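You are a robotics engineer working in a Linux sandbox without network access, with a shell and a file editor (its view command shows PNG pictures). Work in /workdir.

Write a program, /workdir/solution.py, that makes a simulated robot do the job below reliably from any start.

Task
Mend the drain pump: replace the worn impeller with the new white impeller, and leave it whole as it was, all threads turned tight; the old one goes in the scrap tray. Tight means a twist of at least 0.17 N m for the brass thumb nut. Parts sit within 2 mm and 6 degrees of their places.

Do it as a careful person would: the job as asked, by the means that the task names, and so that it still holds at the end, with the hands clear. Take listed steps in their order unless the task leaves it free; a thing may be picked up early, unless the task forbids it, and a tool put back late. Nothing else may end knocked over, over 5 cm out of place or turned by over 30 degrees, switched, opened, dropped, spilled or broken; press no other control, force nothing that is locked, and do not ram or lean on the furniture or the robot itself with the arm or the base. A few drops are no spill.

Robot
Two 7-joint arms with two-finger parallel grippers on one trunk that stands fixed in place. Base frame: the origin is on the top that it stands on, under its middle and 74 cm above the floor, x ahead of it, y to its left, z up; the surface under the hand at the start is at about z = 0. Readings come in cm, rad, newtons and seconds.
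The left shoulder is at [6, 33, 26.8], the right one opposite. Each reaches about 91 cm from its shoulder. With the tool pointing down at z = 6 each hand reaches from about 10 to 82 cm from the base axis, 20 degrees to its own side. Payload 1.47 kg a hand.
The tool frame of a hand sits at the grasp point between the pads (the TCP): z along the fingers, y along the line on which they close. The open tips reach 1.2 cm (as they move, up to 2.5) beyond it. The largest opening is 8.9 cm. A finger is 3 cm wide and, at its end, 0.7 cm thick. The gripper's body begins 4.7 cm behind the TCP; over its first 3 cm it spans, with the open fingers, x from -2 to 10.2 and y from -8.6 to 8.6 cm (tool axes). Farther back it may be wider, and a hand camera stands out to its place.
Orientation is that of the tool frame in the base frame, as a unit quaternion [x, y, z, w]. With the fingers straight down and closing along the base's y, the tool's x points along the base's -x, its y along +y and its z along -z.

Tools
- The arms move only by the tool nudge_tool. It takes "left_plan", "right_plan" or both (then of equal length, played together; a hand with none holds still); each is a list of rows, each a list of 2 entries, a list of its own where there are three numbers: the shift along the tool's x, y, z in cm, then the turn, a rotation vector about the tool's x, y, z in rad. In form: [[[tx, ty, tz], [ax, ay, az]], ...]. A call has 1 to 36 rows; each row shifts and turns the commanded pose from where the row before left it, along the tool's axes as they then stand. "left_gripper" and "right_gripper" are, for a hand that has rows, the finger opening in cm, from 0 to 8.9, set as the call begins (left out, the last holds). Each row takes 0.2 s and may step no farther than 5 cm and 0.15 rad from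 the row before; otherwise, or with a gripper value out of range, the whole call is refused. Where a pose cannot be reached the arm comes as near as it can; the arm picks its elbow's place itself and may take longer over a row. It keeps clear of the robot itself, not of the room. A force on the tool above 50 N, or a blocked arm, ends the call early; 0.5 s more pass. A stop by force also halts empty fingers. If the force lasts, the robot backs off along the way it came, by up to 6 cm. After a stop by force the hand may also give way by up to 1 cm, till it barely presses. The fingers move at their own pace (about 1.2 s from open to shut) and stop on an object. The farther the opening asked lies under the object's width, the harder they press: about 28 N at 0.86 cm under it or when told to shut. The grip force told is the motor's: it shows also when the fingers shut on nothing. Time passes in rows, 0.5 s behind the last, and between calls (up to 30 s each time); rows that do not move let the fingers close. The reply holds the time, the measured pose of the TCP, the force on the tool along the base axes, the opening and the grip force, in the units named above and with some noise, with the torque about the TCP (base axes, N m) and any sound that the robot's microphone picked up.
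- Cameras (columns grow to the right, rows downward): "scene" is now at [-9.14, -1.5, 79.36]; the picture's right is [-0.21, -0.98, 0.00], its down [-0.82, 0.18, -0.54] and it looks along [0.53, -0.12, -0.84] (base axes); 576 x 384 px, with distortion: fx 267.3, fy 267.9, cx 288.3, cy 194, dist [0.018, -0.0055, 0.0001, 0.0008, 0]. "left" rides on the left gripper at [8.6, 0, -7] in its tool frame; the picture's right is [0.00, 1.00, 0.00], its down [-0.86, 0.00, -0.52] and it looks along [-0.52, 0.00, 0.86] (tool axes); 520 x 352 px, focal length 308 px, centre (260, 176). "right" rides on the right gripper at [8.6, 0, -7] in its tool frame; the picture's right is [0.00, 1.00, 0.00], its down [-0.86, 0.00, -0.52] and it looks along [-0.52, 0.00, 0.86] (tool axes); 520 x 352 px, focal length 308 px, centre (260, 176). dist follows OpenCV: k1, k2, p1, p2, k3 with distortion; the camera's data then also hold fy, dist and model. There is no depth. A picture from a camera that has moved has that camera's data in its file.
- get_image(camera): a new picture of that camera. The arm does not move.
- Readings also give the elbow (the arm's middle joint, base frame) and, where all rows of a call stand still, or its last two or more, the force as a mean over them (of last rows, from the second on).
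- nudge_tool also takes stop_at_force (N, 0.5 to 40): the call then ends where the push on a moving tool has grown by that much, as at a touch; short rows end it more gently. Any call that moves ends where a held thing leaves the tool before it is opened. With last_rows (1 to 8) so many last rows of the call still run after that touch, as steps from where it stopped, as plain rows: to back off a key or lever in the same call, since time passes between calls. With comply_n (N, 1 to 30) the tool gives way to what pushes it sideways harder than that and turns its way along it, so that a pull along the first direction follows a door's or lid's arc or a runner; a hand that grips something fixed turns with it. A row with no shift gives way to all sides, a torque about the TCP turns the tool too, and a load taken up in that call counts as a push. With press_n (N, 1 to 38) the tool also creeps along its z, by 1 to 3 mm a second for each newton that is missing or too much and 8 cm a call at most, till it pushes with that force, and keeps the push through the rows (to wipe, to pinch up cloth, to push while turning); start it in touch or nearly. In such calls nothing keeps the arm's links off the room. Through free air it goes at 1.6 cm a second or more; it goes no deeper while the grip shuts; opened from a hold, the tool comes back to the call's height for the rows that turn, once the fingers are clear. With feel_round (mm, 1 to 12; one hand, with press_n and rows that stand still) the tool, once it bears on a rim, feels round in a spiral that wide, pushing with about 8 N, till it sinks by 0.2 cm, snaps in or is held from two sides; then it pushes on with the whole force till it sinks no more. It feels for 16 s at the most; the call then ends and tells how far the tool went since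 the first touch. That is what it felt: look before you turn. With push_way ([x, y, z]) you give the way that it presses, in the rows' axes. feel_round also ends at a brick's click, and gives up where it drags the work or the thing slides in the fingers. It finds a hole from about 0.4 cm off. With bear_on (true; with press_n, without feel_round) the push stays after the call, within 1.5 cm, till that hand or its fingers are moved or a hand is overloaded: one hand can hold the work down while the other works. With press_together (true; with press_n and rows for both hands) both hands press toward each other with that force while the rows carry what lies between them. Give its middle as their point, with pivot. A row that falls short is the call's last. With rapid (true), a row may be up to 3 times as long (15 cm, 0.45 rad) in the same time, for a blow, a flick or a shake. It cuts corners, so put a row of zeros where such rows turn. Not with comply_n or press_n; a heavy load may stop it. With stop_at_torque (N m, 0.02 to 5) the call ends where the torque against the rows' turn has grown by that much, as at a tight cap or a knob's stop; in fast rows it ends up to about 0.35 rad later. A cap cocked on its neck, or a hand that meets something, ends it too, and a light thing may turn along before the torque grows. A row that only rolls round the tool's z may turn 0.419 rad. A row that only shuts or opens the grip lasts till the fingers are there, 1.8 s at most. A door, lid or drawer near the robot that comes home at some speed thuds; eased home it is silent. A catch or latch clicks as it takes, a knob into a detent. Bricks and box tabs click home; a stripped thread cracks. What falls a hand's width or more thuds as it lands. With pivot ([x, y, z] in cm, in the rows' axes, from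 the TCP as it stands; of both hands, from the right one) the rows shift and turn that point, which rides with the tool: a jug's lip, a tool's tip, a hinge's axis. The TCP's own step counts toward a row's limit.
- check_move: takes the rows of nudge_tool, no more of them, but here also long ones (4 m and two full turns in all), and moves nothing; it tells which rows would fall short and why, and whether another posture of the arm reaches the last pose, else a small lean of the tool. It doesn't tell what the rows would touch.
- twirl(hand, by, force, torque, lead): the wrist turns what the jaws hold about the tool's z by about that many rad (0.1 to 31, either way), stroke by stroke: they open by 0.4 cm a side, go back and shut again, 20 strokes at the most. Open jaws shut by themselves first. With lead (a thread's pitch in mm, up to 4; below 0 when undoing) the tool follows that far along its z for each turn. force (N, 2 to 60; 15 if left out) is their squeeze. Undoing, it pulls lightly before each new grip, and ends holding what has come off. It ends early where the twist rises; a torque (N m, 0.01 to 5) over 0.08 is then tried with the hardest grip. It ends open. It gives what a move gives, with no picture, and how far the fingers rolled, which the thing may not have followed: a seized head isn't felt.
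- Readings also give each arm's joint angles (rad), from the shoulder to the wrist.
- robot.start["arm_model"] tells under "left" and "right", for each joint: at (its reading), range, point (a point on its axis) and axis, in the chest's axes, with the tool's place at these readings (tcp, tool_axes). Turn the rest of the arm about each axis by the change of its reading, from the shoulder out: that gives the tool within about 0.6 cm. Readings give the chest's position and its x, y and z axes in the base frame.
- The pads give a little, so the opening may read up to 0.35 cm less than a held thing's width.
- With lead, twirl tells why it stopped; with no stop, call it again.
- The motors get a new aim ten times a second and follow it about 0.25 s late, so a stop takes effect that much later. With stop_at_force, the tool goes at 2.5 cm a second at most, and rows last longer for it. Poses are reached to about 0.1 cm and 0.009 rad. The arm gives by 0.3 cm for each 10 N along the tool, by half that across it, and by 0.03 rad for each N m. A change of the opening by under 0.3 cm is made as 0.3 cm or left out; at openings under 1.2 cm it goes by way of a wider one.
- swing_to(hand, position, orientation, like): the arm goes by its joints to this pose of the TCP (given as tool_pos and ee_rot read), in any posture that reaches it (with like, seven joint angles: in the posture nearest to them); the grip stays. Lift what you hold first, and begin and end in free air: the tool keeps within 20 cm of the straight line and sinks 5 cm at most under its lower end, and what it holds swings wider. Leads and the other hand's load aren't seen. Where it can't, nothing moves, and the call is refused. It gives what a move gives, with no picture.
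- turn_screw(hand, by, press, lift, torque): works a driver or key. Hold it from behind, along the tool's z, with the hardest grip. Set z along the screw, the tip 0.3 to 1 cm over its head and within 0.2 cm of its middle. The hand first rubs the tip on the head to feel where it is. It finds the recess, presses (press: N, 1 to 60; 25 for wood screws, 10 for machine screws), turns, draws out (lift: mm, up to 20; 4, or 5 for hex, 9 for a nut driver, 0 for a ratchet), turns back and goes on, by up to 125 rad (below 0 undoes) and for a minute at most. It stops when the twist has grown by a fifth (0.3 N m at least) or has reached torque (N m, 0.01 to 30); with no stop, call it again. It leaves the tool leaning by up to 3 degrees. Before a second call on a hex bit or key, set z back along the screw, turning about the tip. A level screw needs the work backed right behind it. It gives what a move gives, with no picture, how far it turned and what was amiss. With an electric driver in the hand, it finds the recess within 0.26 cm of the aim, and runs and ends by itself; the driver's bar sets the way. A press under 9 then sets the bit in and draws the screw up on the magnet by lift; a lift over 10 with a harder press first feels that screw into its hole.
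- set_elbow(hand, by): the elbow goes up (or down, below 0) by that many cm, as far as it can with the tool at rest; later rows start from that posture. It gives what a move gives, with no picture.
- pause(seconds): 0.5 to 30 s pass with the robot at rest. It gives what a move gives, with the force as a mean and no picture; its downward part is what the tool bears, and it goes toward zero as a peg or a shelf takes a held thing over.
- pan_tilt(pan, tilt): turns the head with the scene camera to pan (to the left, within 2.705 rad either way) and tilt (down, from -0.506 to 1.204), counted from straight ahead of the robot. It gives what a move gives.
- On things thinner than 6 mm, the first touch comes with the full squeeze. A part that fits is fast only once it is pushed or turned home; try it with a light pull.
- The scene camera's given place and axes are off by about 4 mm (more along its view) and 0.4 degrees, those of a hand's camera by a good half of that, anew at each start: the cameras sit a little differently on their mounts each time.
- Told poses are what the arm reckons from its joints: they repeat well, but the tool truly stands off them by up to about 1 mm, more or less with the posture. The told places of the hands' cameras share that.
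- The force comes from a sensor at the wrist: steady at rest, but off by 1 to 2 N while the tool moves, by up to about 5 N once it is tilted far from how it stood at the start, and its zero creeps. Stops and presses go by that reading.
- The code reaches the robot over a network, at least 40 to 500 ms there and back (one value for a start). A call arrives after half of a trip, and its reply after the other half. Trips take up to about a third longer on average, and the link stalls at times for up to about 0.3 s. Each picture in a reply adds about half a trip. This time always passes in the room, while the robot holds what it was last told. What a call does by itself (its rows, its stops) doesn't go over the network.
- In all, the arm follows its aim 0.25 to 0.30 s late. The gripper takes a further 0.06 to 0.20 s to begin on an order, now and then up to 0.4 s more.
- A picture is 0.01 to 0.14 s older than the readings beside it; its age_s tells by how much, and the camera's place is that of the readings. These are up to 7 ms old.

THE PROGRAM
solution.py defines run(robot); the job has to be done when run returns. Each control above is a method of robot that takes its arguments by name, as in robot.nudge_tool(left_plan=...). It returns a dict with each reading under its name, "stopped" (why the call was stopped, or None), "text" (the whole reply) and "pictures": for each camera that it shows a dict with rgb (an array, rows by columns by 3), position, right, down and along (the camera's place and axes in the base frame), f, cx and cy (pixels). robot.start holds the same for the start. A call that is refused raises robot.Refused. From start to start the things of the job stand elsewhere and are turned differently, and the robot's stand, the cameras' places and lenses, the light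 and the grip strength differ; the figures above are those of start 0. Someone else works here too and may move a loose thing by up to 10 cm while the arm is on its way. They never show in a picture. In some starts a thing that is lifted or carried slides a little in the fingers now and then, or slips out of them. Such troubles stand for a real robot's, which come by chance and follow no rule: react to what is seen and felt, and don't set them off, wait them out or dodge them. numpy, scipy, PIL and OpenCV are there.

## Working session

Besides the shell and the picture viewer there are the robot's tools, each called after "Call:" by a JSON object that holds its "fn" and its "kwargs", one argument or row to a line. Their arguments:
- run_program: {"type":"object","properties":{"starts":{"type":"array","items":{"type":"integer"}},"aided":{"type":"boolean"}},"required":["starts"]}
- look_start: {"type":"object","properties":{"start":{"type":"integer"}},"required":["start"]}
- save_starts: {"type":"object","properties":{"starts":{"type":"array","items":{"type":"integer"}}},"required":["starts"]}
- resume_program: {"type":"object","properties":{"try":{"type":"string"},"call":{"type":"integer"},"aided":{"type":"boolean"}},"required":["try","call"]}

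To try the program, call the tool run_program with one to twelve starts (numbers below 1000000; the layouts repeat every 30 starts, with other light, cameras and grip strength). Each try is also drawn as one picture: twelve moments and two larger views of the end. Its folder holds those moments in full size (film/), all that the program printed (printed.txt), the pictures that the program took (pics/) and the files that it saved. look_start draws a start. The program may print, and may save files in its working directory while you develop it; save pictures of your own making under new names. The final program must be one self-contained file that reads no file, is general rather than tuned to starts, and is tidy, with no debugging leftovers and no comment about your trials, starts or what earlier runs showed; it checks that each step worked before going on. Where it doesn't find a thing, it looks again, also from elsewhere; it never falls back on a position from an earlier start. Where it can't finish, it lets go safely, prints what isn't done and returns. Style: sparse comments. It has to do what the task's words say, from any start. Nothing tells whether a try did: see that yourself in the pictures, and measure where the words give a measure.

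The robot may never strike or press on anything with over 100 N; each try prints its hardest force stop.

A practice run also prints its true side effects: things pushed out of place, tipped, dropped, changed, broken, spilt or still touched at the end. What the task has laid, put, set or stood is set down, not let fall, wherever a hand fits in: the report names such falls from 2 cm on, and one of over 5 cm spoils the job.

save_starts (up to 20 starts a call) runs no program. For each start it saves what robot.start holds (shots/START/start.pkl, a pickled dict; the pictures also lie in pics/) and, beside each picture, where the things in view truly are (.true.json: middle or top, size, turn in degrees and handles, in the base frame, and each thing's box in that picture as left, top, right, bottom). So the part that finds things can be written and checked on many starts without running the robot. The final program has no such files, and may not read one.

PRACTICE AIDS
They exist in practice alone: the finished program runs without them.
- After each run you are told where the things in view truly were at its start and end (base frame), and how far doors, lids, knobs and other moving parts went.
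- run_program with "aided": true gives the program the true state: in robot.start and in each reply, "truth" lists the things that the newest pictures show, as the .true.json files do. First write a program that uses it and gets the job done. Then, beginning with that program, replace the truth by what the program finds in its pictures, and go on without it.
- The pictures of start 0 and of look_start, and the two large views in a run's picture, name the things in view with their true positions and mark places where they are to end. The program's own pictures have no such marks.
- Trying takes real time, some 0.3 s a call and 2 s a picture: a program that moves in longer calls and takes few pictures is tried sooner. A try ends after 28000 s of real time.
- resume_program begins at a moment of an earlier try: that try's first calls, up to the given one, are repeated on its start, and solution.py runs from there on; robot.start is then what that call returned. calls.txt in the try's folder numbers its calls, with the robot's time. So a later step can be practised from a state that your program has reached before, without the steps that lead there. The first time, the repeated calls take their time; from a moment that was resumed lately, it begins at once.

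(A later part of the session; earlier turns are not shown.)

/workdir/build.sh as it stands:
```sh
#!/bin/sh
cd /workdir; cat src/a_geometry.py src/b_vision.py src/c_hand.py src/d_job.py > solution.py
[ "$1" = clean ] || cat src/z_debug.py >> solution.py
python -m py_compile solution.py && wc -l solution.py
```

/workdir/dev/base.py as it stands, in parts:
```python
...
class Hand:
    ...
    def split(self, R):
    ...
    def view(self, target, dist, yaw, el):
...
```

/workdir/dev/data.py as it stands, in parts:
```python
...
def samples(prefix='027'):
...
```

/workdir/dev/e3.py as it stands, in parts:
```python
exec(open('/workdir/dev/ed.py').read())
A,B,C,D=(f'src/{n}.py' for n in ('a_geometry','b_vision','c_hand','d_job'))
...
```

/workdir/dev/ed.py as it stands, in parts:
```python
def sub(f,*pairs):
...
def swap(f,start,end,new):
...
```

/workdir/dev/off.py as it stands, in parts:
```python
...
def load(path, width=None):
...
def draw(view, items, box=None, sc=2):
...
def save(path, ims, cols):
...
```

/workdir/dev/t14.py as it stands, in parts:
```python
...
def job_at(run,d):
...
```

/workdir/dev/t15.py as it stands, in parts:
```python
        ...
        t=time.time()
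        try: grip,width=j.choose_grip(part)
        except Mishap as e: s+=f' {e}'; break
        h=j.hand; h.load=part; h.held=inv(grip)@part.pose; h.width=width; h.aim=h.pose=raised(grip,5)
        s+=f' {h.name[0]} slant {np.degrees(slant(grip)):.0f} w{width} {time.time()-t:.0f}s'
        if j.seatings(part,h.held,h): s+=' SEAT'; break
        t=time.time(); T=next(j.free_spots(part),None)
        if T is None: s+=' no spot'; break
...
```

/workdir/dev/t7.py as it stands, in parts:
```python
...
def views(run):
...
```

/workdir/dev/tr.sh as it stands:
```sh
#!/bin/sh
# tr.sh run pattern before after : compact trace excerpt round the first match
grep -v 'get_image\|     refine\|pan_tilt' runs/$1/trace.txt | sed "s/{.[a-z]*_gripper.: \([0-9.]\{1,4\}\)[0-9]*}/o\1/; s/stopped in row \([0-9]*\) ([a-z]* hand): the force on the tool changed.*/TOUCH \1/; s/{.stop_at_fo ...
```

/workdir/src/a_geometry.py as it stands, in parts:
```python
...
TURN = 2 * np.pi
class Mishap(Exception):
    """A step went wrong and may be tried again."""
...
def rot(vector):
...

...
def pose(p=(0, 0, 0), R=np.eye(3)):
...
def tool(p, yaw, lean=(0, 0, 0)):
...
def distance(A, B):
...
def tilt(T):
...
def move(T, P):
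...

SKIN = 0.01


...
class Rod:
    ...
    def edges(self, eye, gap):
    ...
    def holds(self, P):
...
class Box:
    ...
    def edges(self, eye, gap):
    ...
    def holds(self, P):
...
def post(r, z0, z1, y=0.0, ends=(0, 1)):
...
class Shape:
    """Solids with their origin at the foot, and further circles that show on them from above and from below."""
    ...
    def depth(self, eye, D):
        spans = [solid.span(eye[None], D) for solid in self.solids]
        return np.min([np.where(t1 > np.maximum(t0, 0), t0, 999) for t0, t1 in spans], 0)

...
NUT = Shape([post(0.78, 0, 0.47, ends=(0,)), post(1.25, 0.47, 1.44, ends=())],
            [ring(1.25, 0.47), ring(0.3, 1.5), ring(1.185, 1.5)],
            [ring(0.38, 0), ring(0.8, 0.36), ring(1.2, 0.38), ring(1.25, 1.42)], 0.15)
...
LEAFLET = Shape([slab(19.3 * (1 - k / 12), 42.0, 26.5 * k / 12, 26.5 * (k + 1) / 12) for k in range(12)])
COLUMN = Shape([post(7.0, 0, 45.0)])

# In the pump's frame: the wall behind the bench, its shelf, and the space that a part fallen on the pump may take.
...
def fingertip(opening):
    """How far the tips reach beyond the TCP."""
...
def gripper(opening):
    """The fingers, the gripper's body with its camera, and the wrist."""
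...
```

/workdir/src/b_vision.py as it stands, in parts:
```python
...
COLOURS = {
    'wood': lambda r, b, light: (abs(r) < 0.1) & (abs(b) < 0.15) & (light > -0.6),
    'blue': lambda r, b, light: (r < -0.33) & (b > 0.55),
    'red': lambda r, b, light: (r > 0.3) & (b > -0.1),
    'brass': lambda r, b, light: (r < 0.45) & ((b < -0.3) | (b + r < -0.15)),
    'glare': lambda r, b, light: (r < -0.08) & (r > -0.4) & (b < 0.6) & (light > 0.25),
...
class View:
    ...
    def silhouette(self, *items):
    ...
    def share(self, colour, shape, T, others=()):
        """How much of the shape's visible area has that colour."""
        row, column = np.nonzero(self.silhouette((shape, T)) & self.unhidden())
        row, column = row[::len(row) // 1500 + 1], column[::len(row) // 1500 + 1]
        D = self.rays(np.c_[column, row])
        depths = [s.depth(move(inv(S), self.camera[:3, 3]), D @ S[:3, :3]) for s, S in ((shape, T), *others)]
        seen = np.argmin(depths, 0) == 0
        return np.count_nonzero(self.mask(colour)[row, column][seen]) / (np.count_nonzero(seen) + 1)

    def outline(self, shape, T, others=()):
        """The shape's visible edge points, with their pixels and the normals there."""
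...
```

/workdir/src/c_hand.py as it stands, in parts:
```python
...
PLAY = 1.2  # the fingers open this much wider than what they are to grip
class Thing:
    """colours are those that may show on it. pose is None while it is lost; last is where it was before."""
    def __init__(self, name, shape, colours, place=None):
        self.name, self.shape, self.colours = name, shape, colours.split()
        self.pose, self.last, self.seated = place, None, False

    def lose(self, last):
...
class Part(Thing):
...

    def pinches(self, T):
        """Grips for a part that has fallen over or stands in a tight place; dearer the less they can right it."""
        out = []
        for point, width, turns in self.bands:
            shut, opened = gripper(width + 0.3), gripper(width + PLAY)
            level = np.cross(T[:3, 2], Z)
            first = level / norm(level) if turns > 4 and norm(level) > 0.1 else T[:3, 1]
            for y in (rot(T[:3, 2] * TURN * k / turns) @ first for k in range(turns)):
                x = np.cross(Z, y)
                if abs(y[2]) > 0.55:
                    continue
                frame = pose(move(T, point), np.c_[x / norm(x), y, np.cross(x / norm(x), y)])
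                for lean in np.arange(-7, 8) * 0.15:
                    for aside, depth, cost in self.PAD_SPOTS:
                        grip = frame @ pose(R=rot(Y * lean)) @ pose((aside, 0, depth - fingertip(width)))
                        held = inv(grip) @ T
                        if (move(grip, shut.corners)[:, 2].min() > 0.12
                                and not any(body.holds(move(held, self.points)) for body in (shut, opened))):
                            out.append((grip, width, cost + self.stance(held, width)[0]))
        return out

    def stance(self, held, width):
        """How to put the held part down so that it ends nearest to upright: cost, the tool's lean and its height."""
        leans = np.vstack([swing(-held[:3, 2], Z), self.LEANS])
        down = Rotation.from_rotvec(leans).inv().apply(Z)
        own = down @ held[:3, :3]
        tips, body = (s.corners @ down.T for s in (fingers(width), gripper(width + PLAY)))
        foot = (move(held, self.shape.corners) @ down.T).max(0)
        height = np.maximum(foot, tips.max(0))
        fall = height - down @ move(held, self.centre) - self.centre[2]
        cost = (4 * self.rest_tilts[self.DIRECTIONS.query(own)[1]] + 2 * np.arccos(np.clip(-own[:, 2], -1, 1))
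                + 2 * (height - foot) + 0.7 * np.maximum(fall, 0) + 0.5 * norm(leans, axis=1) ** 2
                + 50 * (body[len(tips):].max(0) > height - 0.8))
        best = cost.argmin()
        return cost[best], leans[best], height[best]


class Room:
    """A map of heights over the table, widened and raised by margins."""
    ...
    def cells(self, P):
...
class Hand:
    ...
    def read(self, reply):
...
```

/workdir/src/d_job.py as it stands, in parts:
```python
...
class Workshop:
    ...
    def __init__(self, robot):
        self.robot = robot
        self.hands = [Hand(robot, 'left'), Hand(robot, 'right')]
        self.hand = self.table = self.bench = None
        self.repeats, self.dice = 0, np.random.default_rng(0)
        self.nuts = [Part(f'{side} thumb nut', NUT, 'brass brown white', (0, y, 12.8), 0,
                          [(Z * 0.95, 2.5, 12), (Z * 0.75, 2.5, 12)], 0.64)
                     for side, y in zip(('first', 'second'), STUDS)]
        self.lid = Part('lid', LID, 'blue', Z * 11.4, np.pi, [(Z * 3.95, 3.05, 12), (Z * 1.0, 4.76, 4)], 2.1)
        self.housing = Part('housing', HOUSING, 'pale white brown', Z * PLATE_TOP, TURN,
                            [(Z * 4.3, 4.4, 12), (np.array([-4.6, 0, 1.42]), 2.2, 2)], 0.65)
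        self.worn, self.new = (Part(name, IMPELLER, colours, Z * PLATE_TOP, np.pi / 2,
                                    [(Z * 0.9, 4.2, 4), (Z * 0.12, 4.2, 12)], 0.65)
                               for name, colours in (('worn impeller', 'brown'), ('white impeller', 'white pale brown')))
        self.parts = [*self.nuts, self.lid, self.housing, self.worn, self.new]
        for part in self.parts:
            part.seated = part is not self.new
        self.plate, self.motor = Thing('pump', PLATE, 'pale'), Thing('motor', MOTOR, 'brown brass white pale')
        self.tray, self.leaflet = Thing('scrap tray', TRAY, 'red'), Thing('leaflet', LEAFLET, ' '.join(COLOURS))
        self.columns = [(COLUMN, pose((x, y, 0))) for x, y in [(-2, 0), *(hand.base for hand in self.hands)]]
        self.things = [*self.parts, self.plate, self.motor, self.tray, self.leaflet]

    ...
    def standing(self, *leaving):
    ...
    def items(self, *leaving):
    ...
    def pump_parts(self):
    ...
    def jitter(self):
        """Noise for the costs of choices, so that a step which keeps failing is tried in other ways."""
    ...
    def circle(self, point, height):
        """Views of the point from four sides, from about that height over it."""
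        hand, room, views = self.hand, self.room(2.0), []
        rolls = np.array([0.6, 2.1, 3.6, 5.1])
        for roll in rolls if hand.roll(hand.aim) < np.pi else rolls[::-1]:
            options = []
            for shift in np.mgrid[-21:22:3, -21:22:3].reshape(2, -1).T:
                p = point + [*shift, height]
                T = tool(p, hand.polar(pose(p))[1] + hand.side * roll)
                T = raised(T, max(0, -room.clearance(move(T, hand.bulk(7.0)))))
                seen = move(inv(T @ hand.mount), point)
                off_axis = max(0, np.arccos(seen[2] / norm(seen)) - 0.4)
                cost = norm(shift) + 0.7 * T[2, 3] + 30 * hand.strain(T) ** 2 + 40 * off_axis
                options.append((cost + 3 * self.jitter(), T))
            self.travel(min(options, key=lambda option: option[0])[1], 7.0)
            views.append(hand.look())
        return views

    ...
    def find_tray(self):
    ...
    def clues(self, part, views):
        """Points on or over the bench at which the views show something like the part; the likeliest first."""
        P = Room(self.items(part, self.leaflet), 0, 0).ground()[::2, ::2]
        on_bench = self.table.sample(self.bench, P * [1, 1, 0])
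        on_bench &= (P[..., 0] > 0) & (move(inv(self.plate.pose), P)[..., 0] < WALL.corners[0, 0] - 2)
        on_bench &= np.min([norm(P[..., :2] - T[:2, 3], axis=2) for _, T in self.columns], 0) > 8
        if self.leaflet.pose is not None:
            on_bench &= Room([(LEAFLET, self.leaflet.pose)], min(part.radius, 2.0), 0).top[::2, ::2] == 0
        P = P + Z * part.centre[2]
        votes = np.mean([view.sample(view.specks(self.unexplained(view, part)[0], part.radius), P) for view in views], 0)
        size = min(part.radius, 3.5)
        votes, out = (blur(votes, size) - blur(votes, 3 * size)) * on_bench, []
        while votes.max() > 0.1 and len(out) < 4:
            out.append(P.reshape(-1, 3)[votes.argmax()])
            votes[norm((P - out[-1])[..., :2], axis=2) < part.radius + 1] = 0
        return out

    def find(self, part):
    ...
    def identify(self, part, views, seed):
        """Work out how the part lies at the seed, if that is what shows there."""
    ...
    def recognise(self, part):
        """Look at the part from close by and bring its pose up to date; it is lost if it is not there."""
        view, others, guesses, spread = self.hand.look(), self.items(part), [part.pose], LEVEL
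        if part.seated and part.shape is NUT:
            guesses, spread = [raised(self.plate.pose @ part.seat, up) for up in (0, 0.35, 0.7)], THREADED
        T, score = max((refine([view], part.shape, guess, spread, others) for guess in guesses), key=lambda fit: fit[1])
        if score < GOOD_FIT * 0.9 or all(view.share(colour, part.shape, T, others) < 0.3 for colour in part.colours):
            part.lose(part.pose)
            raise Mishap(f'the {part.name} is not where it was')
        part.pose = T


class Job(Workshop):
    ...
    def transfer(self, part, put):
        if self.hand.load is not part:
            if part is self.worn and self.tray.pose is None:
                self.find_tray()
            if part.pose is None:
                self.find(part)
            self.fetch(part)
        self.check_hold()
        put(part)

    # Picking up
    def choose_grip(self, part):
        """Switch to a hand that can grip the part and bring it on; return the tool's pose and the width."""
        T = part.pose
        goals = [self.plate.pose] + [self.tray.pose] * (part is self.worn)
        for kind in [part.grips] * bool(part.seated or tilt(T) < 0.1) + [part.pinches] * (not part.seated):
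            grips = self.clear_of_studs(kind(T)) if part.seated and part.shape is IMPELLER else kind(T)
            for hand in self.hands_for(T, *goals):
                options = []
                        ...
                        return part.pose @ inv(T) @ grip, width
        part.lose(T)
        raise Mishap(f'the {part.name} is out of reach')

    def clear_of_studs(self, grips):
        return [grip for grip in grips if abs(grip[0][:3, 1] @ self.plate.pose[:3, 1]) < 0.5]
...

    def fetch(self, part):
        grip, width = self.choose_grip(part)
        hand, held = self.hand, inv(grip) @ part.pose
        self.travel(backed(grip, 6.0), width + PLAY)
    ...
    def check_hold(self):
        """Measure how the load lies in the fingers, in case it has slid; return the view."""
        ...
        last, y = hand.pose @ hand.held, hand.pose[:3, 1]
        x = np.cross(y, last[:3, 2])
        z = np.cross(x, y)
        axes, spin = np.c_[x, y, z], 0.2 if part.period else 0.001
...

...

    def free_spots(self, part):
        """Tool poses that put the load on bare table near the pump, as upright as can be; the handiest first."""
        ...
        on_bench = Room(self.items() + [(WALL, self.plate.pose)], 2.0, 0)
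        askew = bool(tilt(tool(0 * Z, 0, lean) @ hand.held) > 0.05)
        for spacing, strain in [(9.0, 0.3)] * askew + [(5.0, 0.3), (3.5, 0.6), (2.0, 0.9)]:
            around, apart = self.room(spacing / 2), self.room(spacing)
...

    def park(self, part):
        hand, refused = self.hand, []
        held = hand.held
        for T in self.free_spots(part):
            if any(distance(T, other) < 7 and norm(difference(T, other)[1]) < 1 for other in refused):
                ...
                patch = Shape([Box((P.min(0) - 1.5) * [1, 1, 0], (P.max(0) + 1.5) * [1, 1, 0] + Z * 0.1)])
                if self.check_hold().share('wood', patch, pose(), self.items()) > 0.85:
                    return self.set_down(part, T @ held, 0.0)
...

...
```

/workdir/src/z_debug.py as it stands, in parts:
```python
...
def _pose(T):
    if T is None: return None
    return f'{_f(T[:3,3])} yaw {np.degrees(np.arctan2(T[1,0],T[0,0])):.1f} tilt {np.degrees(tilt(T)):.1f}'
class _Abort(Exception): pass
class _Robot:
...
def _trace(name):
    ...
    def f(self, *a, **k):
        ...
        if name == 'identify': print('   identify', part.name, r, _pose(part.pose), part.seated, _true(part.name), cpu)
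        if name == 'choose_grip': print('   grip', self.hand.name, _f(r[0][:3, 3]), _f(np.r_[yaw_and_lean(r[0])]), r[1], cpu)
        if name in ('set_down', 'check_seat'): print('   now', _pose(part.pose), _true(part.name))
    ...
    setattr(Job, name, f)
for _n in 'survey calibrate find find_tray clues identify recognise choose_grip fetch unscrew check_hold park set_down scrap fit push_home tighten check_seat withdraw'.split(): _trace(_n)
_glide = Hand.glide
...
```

```bash
cd /workdir; ls runs/031_start46/pics; cat > /tmp/m.py <<'EOF'
exec(open('/workdir/dev/t14.py').read().split("if __name__=='__main__'")[0])
ims=[]
M=Shape([post(5.5,0,5),post(3.5,5,45)])
for f in sorted(glob.glob('runs/031_start46/pics/*right.json'))[-4:]:
    v=load(f[:-5]); ims.append(draw(v,[(M,pose((-1,0,0)))],None,1))
save('v/mast.png',ims,2)
EOF
python /tmp/m.py
```

```text
000_left.json
000_left.png
000_right.json
000_right.png
000_scene.json
000_scene.png
009_right.json
009_right.png
011_right.json
011_right.png
015_right.json
015_right.png
018_right.json
018_right.png
```

View /workdir/v/mast.png

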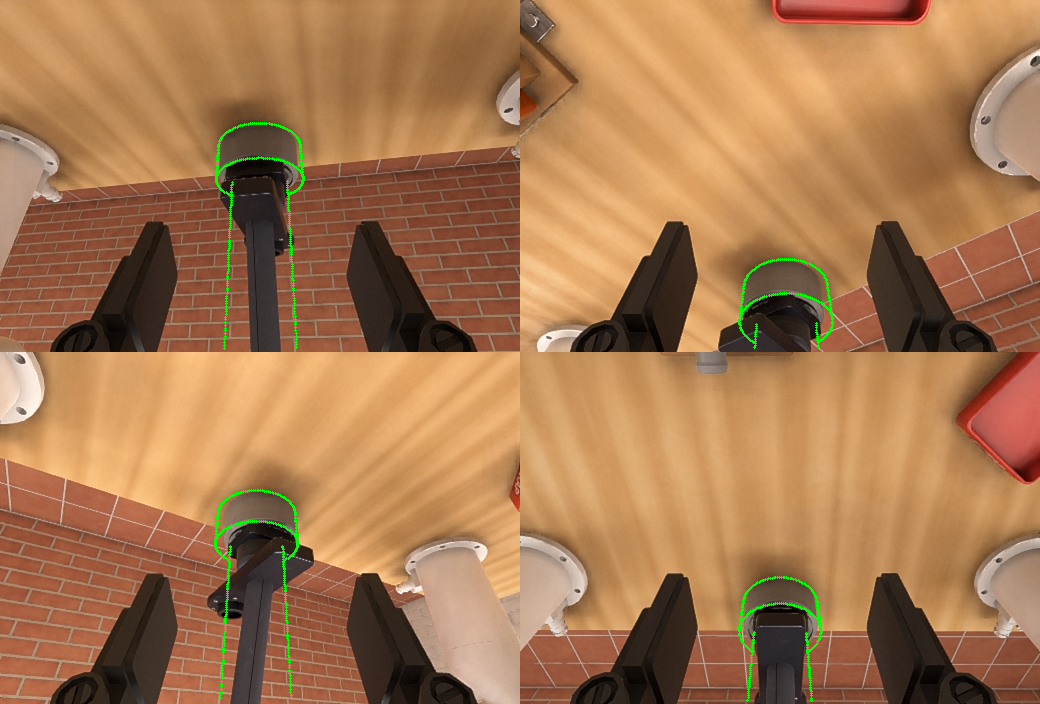

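```bash
cd /workdir; cp -r src old/src_030; cat > /tmp/e.py <<'EOF'
exec(open('dev/ed.py').read())
sub('src/a_geometry.py',("COLUMN = Shape([post(7.0, 0, 45.0)])\n","MAST, ARM_BASE = (Shape([post(r, 0, 45.0)]) for r in (5.5, 7.0))\n"))
sub('src/b_vision.py',
 ("    'blue': lambda","    'not wood': lambda r, b, light: ~COLOURS['wood'](r, b, light),\n    'blue': lambda"),
 ("        seen = np.argmin(depths, 0) == 0\n","        seen = (np.argmin(depths, 0) == 0) & (depths[0] < FAR)\n"),
 ("(np.count_nonzero(seen) + 1)\n\n    def outline","(np.count_nonzero(seen) + 20)\n\n    def outline"))
sub('src/a_geometry.py',("SKIN = 0.01\n","SKIN, FAR = 0.01, 999.0\n"),("t0, 999)","t0, FAR)"))
sub('src/c_hand.py',("self.name, self.shape, self.colours = name, shape, colours.split()","self.name, self.shape, self.colours = name, shape, colours.split()"))
swap('src/c_hand.py','    def pinches(self, T):','    def stance(','''    def closings(self, T):
        """The lines along which the fingers may close on the part, each as point, direction, width and cost."""
        axis, height, level = T[:3, 2], self.shape.height, np.cross(T[:3, 2], Z)
        out = [(Z * height / 2, y, height, 2.0) for y in (axis, -axis)]
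        for point, width, turns in self.bands:
            first = level / norm(level) if turns > 4 and norm(level) > 0.1 else T[:3, 1]
            out += [(point, rot(axis * TURN * k / turns) @ first, width, 0.0) for k in range(turns)]
        return [closing for closing in out if abs(closing[1][2]) < 0.55]

    def pinches(self, T):
        """Grips for a part that has fallen over or stands in a tight place; dearer the less they can right it."""
        out = []
        for point, y, width, extra in self.closings(T):
            shut, opened, x = gripper(width + 0.3), gripper(width + PLAY), np.cross(Z, y) / norm(y[:2])
            frame = pose(move(T, point), np.c_[x, y, np.cross(x, y)])
            for lean in np.arange(-7, 8) * 0.15:
                for aside, depth, cost in self.PAD_SPOTS:
                    grip = frame @ pose(R=rot(Y * lean)) @ pose((aside, 0, depth - fingertip(width)))
                    held = inv(grip) @ T
                    if (move(grip, shut.corners)[:, 2].min() > 0.12
                            and not any(body.holds(move(held, self.points)) for body in (shut, opened))):
                        out.append((grip, width, cost + extra + self.stance(held, width)[0]))
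        return out

''')
sub('src/d_job.py',
 ("Thing('leaflet', LEAFLET, ' '.join(COLOURS))","Thing('leaflet', LEAFLET, ' '.join(COLOURS))"),
 ("        self.columns = [(COLUMN, pose((x, y, 0))) for x, y in [(-2, 0), *(hand.base for hand in self.hands)]]\n",
  "        self.columns = [(MAST, pose(-X))] + [(ARM_BASE, pose([*hand.base, 0])) for hand in self.hands]\n"),
 ("""                options.append((cost + 3 * self.jitter(), T))
""","""                options.append((cost + 3 * self.jitter() + 200 * (T[0, 3] < 4 or T[2, 3] > 42), T))
"""),
 ("""        on_bench &= np.min([norm(P[..., :2] - T[:2, 3], axis=2) for _, T in self.columns], 0) > 8
        if self.leaflet.pose is not None:
            on_bench &= Room([(LEAFLET, self.leaflet.pose)], min(part.radius, 2.0), 0).top[::2, ::2] == 0
""","""        tall = self.columns + [item for item in self.items() if item[0] is LEAFLET]
        on_bench &= Room(tall, min(part.radius, 2.0), 0).top[::2, ::2] == 0
"""),
 ("""        if part.seated and part.shape is NUT:
            guesses, spread""","""        if len(view.outline(part.shape, part.pose, others)[0]) < 20:
            return
        if part.seated and part.shape is NUT:
            guesses, spread"""),
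 ('''"""Look at the part from close by and bring its pose up to date; it is lost if it is not there."""''',
  '''"""Look at the part from close by and update its pose, unless it is hidden; it is lost if it is not there."""'''),
 ("""        if self.hand.load is not part:
            if part is self.worn and self.tray.pose is None:
                self.find_tray()
            if part.pose is None:
                self.find(part)
            self.fetch(part)
        self.check_hold()
        put(part)
""","""        if self.hand.load not in (None, part):
            self.park(self.hand.load)
        if not self.hand.load:
            if part is self.worn and self.tray.pose is None:
                self.find_tray()
            if part.pose is None:
                self.find(part)
            grip = self.choose_grip(part)
            if not grip:
                self.make_way(part)
                part.lose(part.pose)
                raise Mishap(f'the {part.name} is out of reach')
            self.fetch(part, *grip)
        self.check_hold()
        put(part)

    def make_way(self, part):
        \"\"\"Move off the nearest loose part that may keep the fingers from this one.\"\"\"
        loose = [other for other in self.standing(part, self.worn, *self.pump_parts()) if other in self.parts]
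        for other in sorted(loose, key=lambda other: distance(other.pose, part.pose)):
            grip = distance(other.pose, part.pose) < other.radius + 9 and self.choose_grip(other)
            if grip:
                self.fetch(other, *grip)
                self.check_hold()
                return self.park(other, roomy=True)
"""),
 ("""        part.lose(T)
        raise Mishap(f'the {part.name} is out of reach')

    def clear""","""        return None

    def clear"""),
 ("""    def fetch(self, part):
        grip, width = self.choose_grip(part)
""","""    def fetch(self, part, grip, width):
"""),
 ("""        x = np.cross(y, last[:3, 2])
""","""        x = np.cross(y, last[:3, 2]) if abs(y @ last[:3, 2]) < 0.5 else hand.pose[:3, 0]
"""),
 ("def free_spots(self, part):","def free_spots(self, part, roomy):"),
 ("""        askew = bool(tilt(tool(0 * Z, 0, lean) @ hand.held) > 0.05)
        for spacing, strain in [(9.0, 0.3)] * askew +""","""        roomy = bool(roomy or tilt(tool(0 * Z, 0, lean) @ hand.held) > 0.05)
        for spacing, strain in [(9.0, 0.3)] * roomy +"""),
 ("def park(self, part):","def park(self, part, roomy=False):"),
 ("self.free_spots(part):","self.free_spots(part, roomy):"),
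 ("share('wood', patch, pose(), self.items()) > 0.85:","share('not wood', patch, pose(), self.items()) < 0.1 + 0.04 * len(refused):"),
)
sub('src/z_debug.py',("if name == 'choose_grip': print","if name == 'choose_grip' and r: print"),("choose_grip fetch","choose_grip make_way fetch"))
sub('dev/t15.py',("        try: grip,width=j.choose_grip(part)\n        except Mishap as e: s+=f' {e}'; break\n","        g=j.choose_grip(part)\n        if not g: s+=' NO GRIP'; break\n        grip,width=g\n"),("j.free_spots(part)","j.free_spots(part,False)"))
EOF
python /tmp/e.py; ./build.sh; sed -n 1,30p dev/t7.py; W=170 dev/tr.sh 030_start57 'not where' 9 1 2
```

```text
1620 solution.py
exec(open('/workdir/dev/off.py').read())
import pickle
def views(run):
    V=pickle.load(open(f'runs/{run}/views.pkl','rb'))
    files=[f[:-5] for f in sorted(glob.glob(f'runs/{run}/pics/*.json'),key=lambda f:int(f.split('/')[-1].split('_')[0])) if 'scene' not in f and '/000_' not in f]
    out={}
    for d,f in zip(V,files):
        out[d['n']]=(d,f)
    return out
def get(d,f):
    v=load(f); v.tool=d['tool']; v.camera=d['camera']; v.screens=[(fingers(d['width']),v.tool)]; return v
def firstfail(run):
    L=open(f'runs/{run}/trace.txt').read().split('\n'); out=[]
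    for i,l in enumerate(L):
        if l.startswith('   recognised') and ' None ' in l:
            j=i
            while 'get_image' not in L[j]: j-=1
            out.append((int(L[j].split()[0][1:]), l.split('recognised ')[1].split(' None')[0]))
    return out
SH={'nut':NUT,'impeller':IMPELLER,'lid':LID,'housing':HOUSING}
if __name__=='__main__':
  ims=[]
  for s in (3,9,15,7,18,22,2,0):
    run=f'022_start{s}'; W=views(run)
    for n,name in firstfail(run)[:2]:
        d,f=W[n]; v=get(d,f); T=d['things'][name]; sh=SH[name.split()[-1]]
        if T is None: continue
        own=v.silhouette((sh,T))&v.unhidden()
        print(s,n,name,f,np.percentile(v.chroma[:,own],[10,50,90],axis=1).T.round(2).tolist() if own.any() else None)
        c=v.project(T[:3,3]); ims.append(cv2.getRectSubPix(cv2.resize(np.ascontiguousarray(v.rgb),None,fx=1.5,fy=1.5),(330,300),tuple(map(float,c*1.5))))
   clues lid [[44.5,16.0,1.6],[44.5,8.0,1.6]] [([44.8,13.9,2.2],-92.0,0,[0.0,4.4])] cpu 0.1
   identify lid True [44.81,13.9,0.0] yaw 177.6 tilt 0.0 False [([44.8,13.9,2.2],-92.0,0,[0.0,4.4])] cpu 2.0
== fetch lid t746
   grip left [43.66,13.94,6.08] [-0.04,0.0,0.0,-0.0] 3.05 cpu 1.6
#229 l n36 o4.25 t757 p[43.69,13.93,15.29] y0.09 l[0.0,0.0] F[-0.6,-0.2,0.0] w4.24 g0.0 j[1.0,-0.1,-0.5,2.3,-0.0,0.9,-2.6] 
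#230 l n2 o4.25 t758 p[43.66,13.98,12.06] y-0.04 l[0.0,0.0] F[-0.5,-0.2,0.0] w4.24 g0.1 j[1.0,0.0,-0.5,2.4,0.0,0.8,-2.7] 
   recognised lid [44.79,13.91,0.01] yaw 177.7 tilt 0.0 [([44.8,13.9,2.2],-92.0,0,[0.0,4.4])]
#232 l n2  t760 p[43.69,13.99,9.14] y-0.04 l[0.0,0.0] F[-0.4,-0.3,0.2] w4.24 g0.1 j[1.0,0.1,-0.5,2.4,0.1,0.7,-2.8] 
#233 l n8 f6 t762 p[43.65,13.99,6.08] y-0.04 l[0.0,0.0] F[-0.5,-0.1,0.2] w4.24 g0.2 j[1.0,0.2,-0.5,2.4,0.2,0.6,-2.8] 
!! recognise: the lid is not where it was [([44.8,13.9,2.2],-92.0,0,[0.0,4.4])]
Trying again: the lid is not where it was.
#235 l n7 f15 t765 p[43.59,14.0,12.07] y-0.04 l[0.0,0.0] F[-0.7,-0.2,0.1] w4.24 g0.0 j[1.0,0.0,-0.5,2.4,0.0,0.8,-2.7] 
```

```bash
cd /workdir; sed -i "s/'not wood'/'other'/" src/b_vision.py src/d_job.py; ./build.sh; cat > dev/t19.py <<'EOF'
exec(open('/workdir/dev/t14.py').read().split("if __name__=='__main__'")[0])
from collections import defaultdict
out=defaultdict(list)
for run in sorted(glob.glob('runs/030_*')):
    run=run[5:]; L=open(f'runs/{run}/trace.txt').read().split('\n'); W=views(run)
    for i,l in enumerate(L):
        if l.startswith(('   recognised','!! recognise')):
            k=i
            while 'get_image' not in L[k]: k-=1
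            n=int(L[k].split()[0][1:]); d,f=W[n]; j=job_at(run,d); part=next(p for p in j.parts if p.name in l)
            if part.pose is None: continue
            v=get(d,f); c=len(v.outline(part.shape,part.pose,j.items(part))[0]); full=len(part.shape.edges(move(inv(part.pose),v.camera[:3,3]))[0])
            out[part.name.split()[-1]].append((round(c/full,2),c,run[9:],n,l.startswith('!!')))
for k,v in out.items(): print(k,len(v),sorted(v)[:6],[x for x in v if x[4]][:6])
EOF
python dev/t19.py; (timeout 560 python dev/t15.py 'nut|imp' > /tmp/t15a.txt 2>&1 &) ; timeout 500 python dev/t15.py 'lid|hous' > /tmp/t15b.txt 2>&1; cat /tmp/t15b.txt | cut -c1-250
```

```text
1620 solution.py
nut 236 [(1.0, 80, '31', 38, False), (1.0, 80, '33', 66, False), (1.0, 80, '33', 424, False), (1.0, 80, '35', 477, False), (1.0, 80, '36', 182, False), (1.0, 80, '41', 36, False)] [(1.0, 81, '58', 351, True)]
lid 73 [(0.0, 0, '57', 234, True), (0.0, 0, '57', 257, True), (0.0, 0, '57', 280, True), (0.0, 0, '57', 303, True), (0.0, 0, '57', 327, True), (0.0, 0, '57', 362, True)] [(0.0, 0, '57', 234, True), (0.0, 0, '57', 257, True), (0.0, 0, '57', 280, True), (0.0, 0, '57', 303, True), (0.0, 0, '57', 327, True), (0.0, 0, '57', 362, True)]
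housing 50 [(0.7, 305, '58', 141, False), (0.87, 257, '36', 339, False), (0.87, 378, '31', 215, False), (0.87, 378, '36', 227, False), (0.87, 378, '58', 110, False), (0.87, 383, '35', 321, False)] []
impeller 54 [(0.58, 134, '36', 257, False), (0.59, 133, '44', 223, False), (0.59, 134, '53', 154, False), (0.59, 135, '31', 234, False), (0.59, 135, '35', 341, False), (0.59, 135, '51', 163, False)] []
14 lid at [40. 16.  0.] | tilt 0 l slant 0 w3.05 0s SEAT
14 housing at [38. 13.  1.] | tilt 10 l slant 12 w4.4 1s SEAT
027_start16 lid not found
027_start16 housing not found
17 lid at [26. -4.  0.] | tilt 0 l slant 0 w3.05 2s SEAT
17 housing at [44.  3.  3.] | tilt 90 l slant 30 w2.2 1s put slant 65 tilt 0 gap 0.00 1s | tilt 0 l slant 0 w4.4 0s SEAT
19 lid at [16.  0.  0.] | tilt 0 l slant 0 w3.05 0s SEAT
19 housing at [ 24. -24.   0.] | tilt 0 r slant 0 w4.4 0s SEAT
20 lid at [ 7. -5.  0.] | tilt 0 l slant 26 w3.05 2s put slant 26 tilt 0 gap 0.00 1s | tilt 0 l slant 0 w3.05 0s SEAT
20 housing at [26. 11.  0.] | tilt 0 l slant 0 w4.4 0s SEAT
21 lid at [25. -6.  3.] | tilt 106 l slant 18 w4.4 0s put slant 38 tilt 52 gap -0.00 1s | tilt 0 l slant 0 w3.05 0s SEAT
21 housing at [22.  5.  0.] | tilt 0 l slant 0 w4.4 0s SEAT
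23 lid at [31. 21.  0.] | tilt 8 l slant 18 w3.05 2s SEAT
23 housing at [47.  2.  0.] | tilt 0 l slant 0 w4.4 0s SEAT
24 lid at [29. 10.  0.] | tilt 0 l slant 0 w3.05 2s SEAT
027_start24 housing not found
25 lid at [14. 22.  0.] | tilt 0 l slant 34 w3.05 1s put slant 34 tilt 0 gap -0.00 1s | tilt 0 l slant 0 w3.05 0s SEAT
26 lid at [49. -4.  0.] | tilt 0 l slant 0 w3.05 0s SEAT
26 housing at [41.  4.  3.] | tilt 90 l slant 18 w2.2 1s put slant 54 tilt 27 gap 0.00 1s | tilt 0 l slant 0 w4.4 0s SEAT
28 lid at [24.  1.  0.] | tilt 0 l slant 0 w3.05 0s SEAT
29 lid at [27. 14.  0.] | tilt 0 l slant 0 w3.05 0s SEAT
```

```bash
cd /workdir; cat /tmp/t15a.txt | cut -c1-220; python dev/t14.py 'start(16|24) (lid|hous)' v/x.png
```

```text
027_start14 second thumb nut not found
14 worn imp at [28.  5.  0.] | tilt 0 l slant 0 w4.2 0s SEAT
14 white im at [44. -7.  0.] | tilt 0 r slant 0 w4.2 0s SEAT
16 first th at [50. 24.  1.] | tilt 180 l slant 43 w2.5 0s put slant 23 tilt 114 gap 0.00 1s | tilt 88 l slant 0 w2.5 0s put slant 32 tilt 57 gap 0.01 1s | tilt 0 l slant 0 w2.5 0s SEAT
16 second t at [38. 28.  1.] | tilt 180 l slant 0 w2.5 0s put slant 63 tilt 117 gap 0.13 1s | tilt 88 l slant 9 w2.5 0s put slant 60 tilt 20 gap -0.00 1s | tilt 0 l slant 0 w2.5 0s SEAT
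16 worn imp at [35.  9.  7.] | tilt 0 r slant 9 w4.2 2s SEAT
16 white im at [38.  6.  9.] | tilt 144 l slant 65 w4.2 1s put slant 42 tilt 63 gap 0.87 1s | tilt 0 l slant 0 w4.2 0s SEAT
17 first th at [45. -3.  1.] | tilt 180 NO GRIP
17 second t at [45. -3.  1.] | tilt 180 NO GRIP
17 worn imp at [21. 12.  0.] | tilt 0 l slant 0 w4.2 0s SEAT
17 white im at [ 40. -20.   0.] | tilt 0 l slant 0 w4.2 0s SEAT
19 first th at [ 39. -12.   1.] | tilt 180 NO GRIP
19 second t at [ 31. -22.   1.] | tilt 90 l slant 9 w2.5 0s put slant 60 tilt 21 gap -0.00 1s | tilt 0 l slant 0 w2.5 0s SEAT
19 worn imp at [ 32. -36.   2.] | tilt 145 r slant 45 w4.2 1s put slant 46 tilt 60 gap 0.12 1s | tilt 0 r slant 0 w4.2 0s SEAT
19 white im at [28.  6.  0.] | tilt 0 l slant 0 w4.2 0s SEAT
20 first th at [13. -1.  1.] | tilt 90 l slant 9 w1.44 0s put slant 19 tilt 71 gap 0.00 1s | tilt 0 l slant 0 w2.5 0s SEAT
20 second t at [ 24. -17.   1.] | tilt 180 r slant 52 w2.5 0s put slant 23 tilt 105 gap 0.01 1s | tilt 88 r slant 9 w2.5 0s put slant 60 tilt 19 gap -0.00 1s | tilt 0 l slant 0 w2.5 0s SEAT
20 worn imp at [41. -1.  0.] | tilt 0 r slant 0 w4.2 0s SEAT
20 white im at [15. -2.  2.] | tilt 180 l slant 26 w4.2 1s put slant 69 tilt 89 gap 0.32 1s | tilt 89 l slant 34 w4.2 1s put slant 37 tilt 18 gap -0.00 1s | tilt 0 l slant 0 w4.2 0s SEAT
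21 first th at [ 19. -15.   1.] | tilt 180 r slant 43 w2.5 0s put slant 23 tilt 114 gap 0.00 1s | tilt 90 l slant 17 w2.5 0s put slant 37 tilt 70 gap 0.08 1s | tilt 0 l slant 0 w2.5 0s SEAT
21 second t at [ 19. -16.   1.] | tilt 180 r slant 43 w2.5 0s put slant 23 tilt 114 gap 0.00 1s | tilt 88 l slant 17 w2.5 0s put slant 34 tilt 71 gap 0.03 1s | tilt 0 l slant 0 w2.5 0s SEAT
21 worn imp at [39.  3.  0.] | tilt 0 NO GRIP
21 white im at [33.  4.  8.] | tilt 30 l slant 29 w4.2 2s SEAT
027_start23 first thumb nut not found
23 second t at [26. 25.  0.] | tilt 0 l slant 0 w2.5 0s SEAT
16 lid 0s 1 False TRUE None ([[11.0, 0.0, 2.0]], 0)
16 housing 3s 2 False TRUE None ([[8.0, 8.0, 2.0], [17.0, 10.0, 2.0]], np.float64(0.26))
24 lid 1s 1 (0, [28.9, 10.2, 2.2], 0, 0.6, 'rival', 0.51, False) TRUE None 
24 housing 5s 4 False TRUE None ([[42.0, -6.0, 2.0], [6.0, -3.0, 2.0], [25.0, -10.0, 2.0], [22.0, -18.0, 2.0]], np.float64(0.3))
```

```bash
cd /workdir; sed -i 's/height, 2.0) for y in (axis, -axis)/height, 6.0) for y in (axis, -axis)/' src/c_hand.py; ./build.sh; sleep 20; tail -n +26 /tmp/t15a.txt | cut -c1-200 | grep -v 'tilt 0 . slant [0-9]* w4.2 .s SEAT$'; cat > dev/t20.py <<'EOF'
# top-down maps of the drops that have no grip
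exec(open('/workdir/dev/t14.py').read().split("if __name__=='__main__'")[0])
ims=[]
for run,name,W,tr in samples():
    if not re.search(sys.argv[1],run+' '+name): continue
    j=job_at(run,W[0][0]); part=next(p for p in j.parts if p.name==name); V=[get(*w) for w in W]
    if not any(j.identify(part,V,c) for c in j.clues(part,V)[:3]): continue
    top=Room(j.items()+j.columns,0,0).top; c=Room([],0,0).cells(part.pose[None,:3,3])[0]
    im=cv2.applyColorMap(np.clip(top*12+30*(top>0),0,255).astype(np.uint8),cv2.COLORMAP_TURBO)[...,::-1]
    im=cv2.resize(np.ascontiguousarray(im[c[1]-44:c[1]+44,max(0,c[0]-65):max(0,c[0]-65)+130][::-1]),(520,352),interpolation=0); cv2.putText(im,run[9:]+name,(3,14),0,0.5,(255,255,255),1); ims.append(im)
    v=max(V,key=lambda v:v.share(part.colour,part.shape,part.pose,j.items(part))*np.count_nonzero(v.silhouette((part.shape,part.pose)))); ims.append(draw(v,j.items(),None,1))
save('v/x.png',ims,4)
EOF
python dev/t20.py 'start17 first|start19 first|start21 worn|start2[3-9] .*nut'
```

```text
1620 solution.py
027_start23 worn impeller not found
24 first th at [ 28. -10.   1.] | tilt 180 l slant 34 w2.5 0s put slant 32 tilt 114 gap 0.32 1s | tilt 88 l slant 9 w2.5 0s put slant 54 tilt 25 gap 0.02 1s | tilt 0 l slant 0 w2.5 0s SEAT
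24 second t at [28. -9.  1.] | tilt 180 l slant 0 w2.5 0s put slant 63 tilt 117 gap 0.13 1s | tilt 88 l slant 9 w2.5 0s put slant 60 tilt 37 gap -0.00 1s | tilt 0 l slant 0 w2.5 0s SEAT
027_start25 first thumb nut not found
25 second t at [37. 10. 16.] | tilt 39 l slant 26 w2.5 2s SEAT
26 first th at [ 42. -23.   1.] | tilt 180 l slant 0 w2.5 0s put slant 63 tilt 117 gap 0.13 1s | tilt 90 r slant 17 w2.5 0s put slant 34 tilt 73 gap 0.03 1s | tilt 0 r slant 0 w2.5 0s SEAT
26 second t at [ 42. -23.   1.] | tilt 180 l slant 0 w2.5 0s put slant 63 tilt 117 gap 0.75 1s | tilt 90 r slant 17 w2.5 0s put slant 34 tilt 73 gap 0.03 1s | tilt 0 r slant 0 w2.5 0s SEAT
28 first th at [21. -6.  1.] | tilt 180 l slant 0 w2.5 0s put slant 63 tilt 117 gap 0.13 1s | tilt 88 l slant 0 w2.5 0s put slant 60 tilt 28 gap -0.00 1s | tilt 0 l slant 0 w2.5 0s SEAT
28 second t at [37. -4. 16.] | tilt 44 l slant 9 w2.5 1s put slant 35 tilt 0 gap -0.00 1s | tilt 0 l slant 0 w2.5 0s SEAT
29 first th at [42. 23.  1.] | tilt 180 l slant 43 w2.5 0s put slant 23 tilt 114 gap 0.00 1s | tilt 88 l slant 9 w2.5 0s put slant 29 tilt 51 gap -0.00 1s | tilt 0 l slant 0 w2.5 0s SEAT
```

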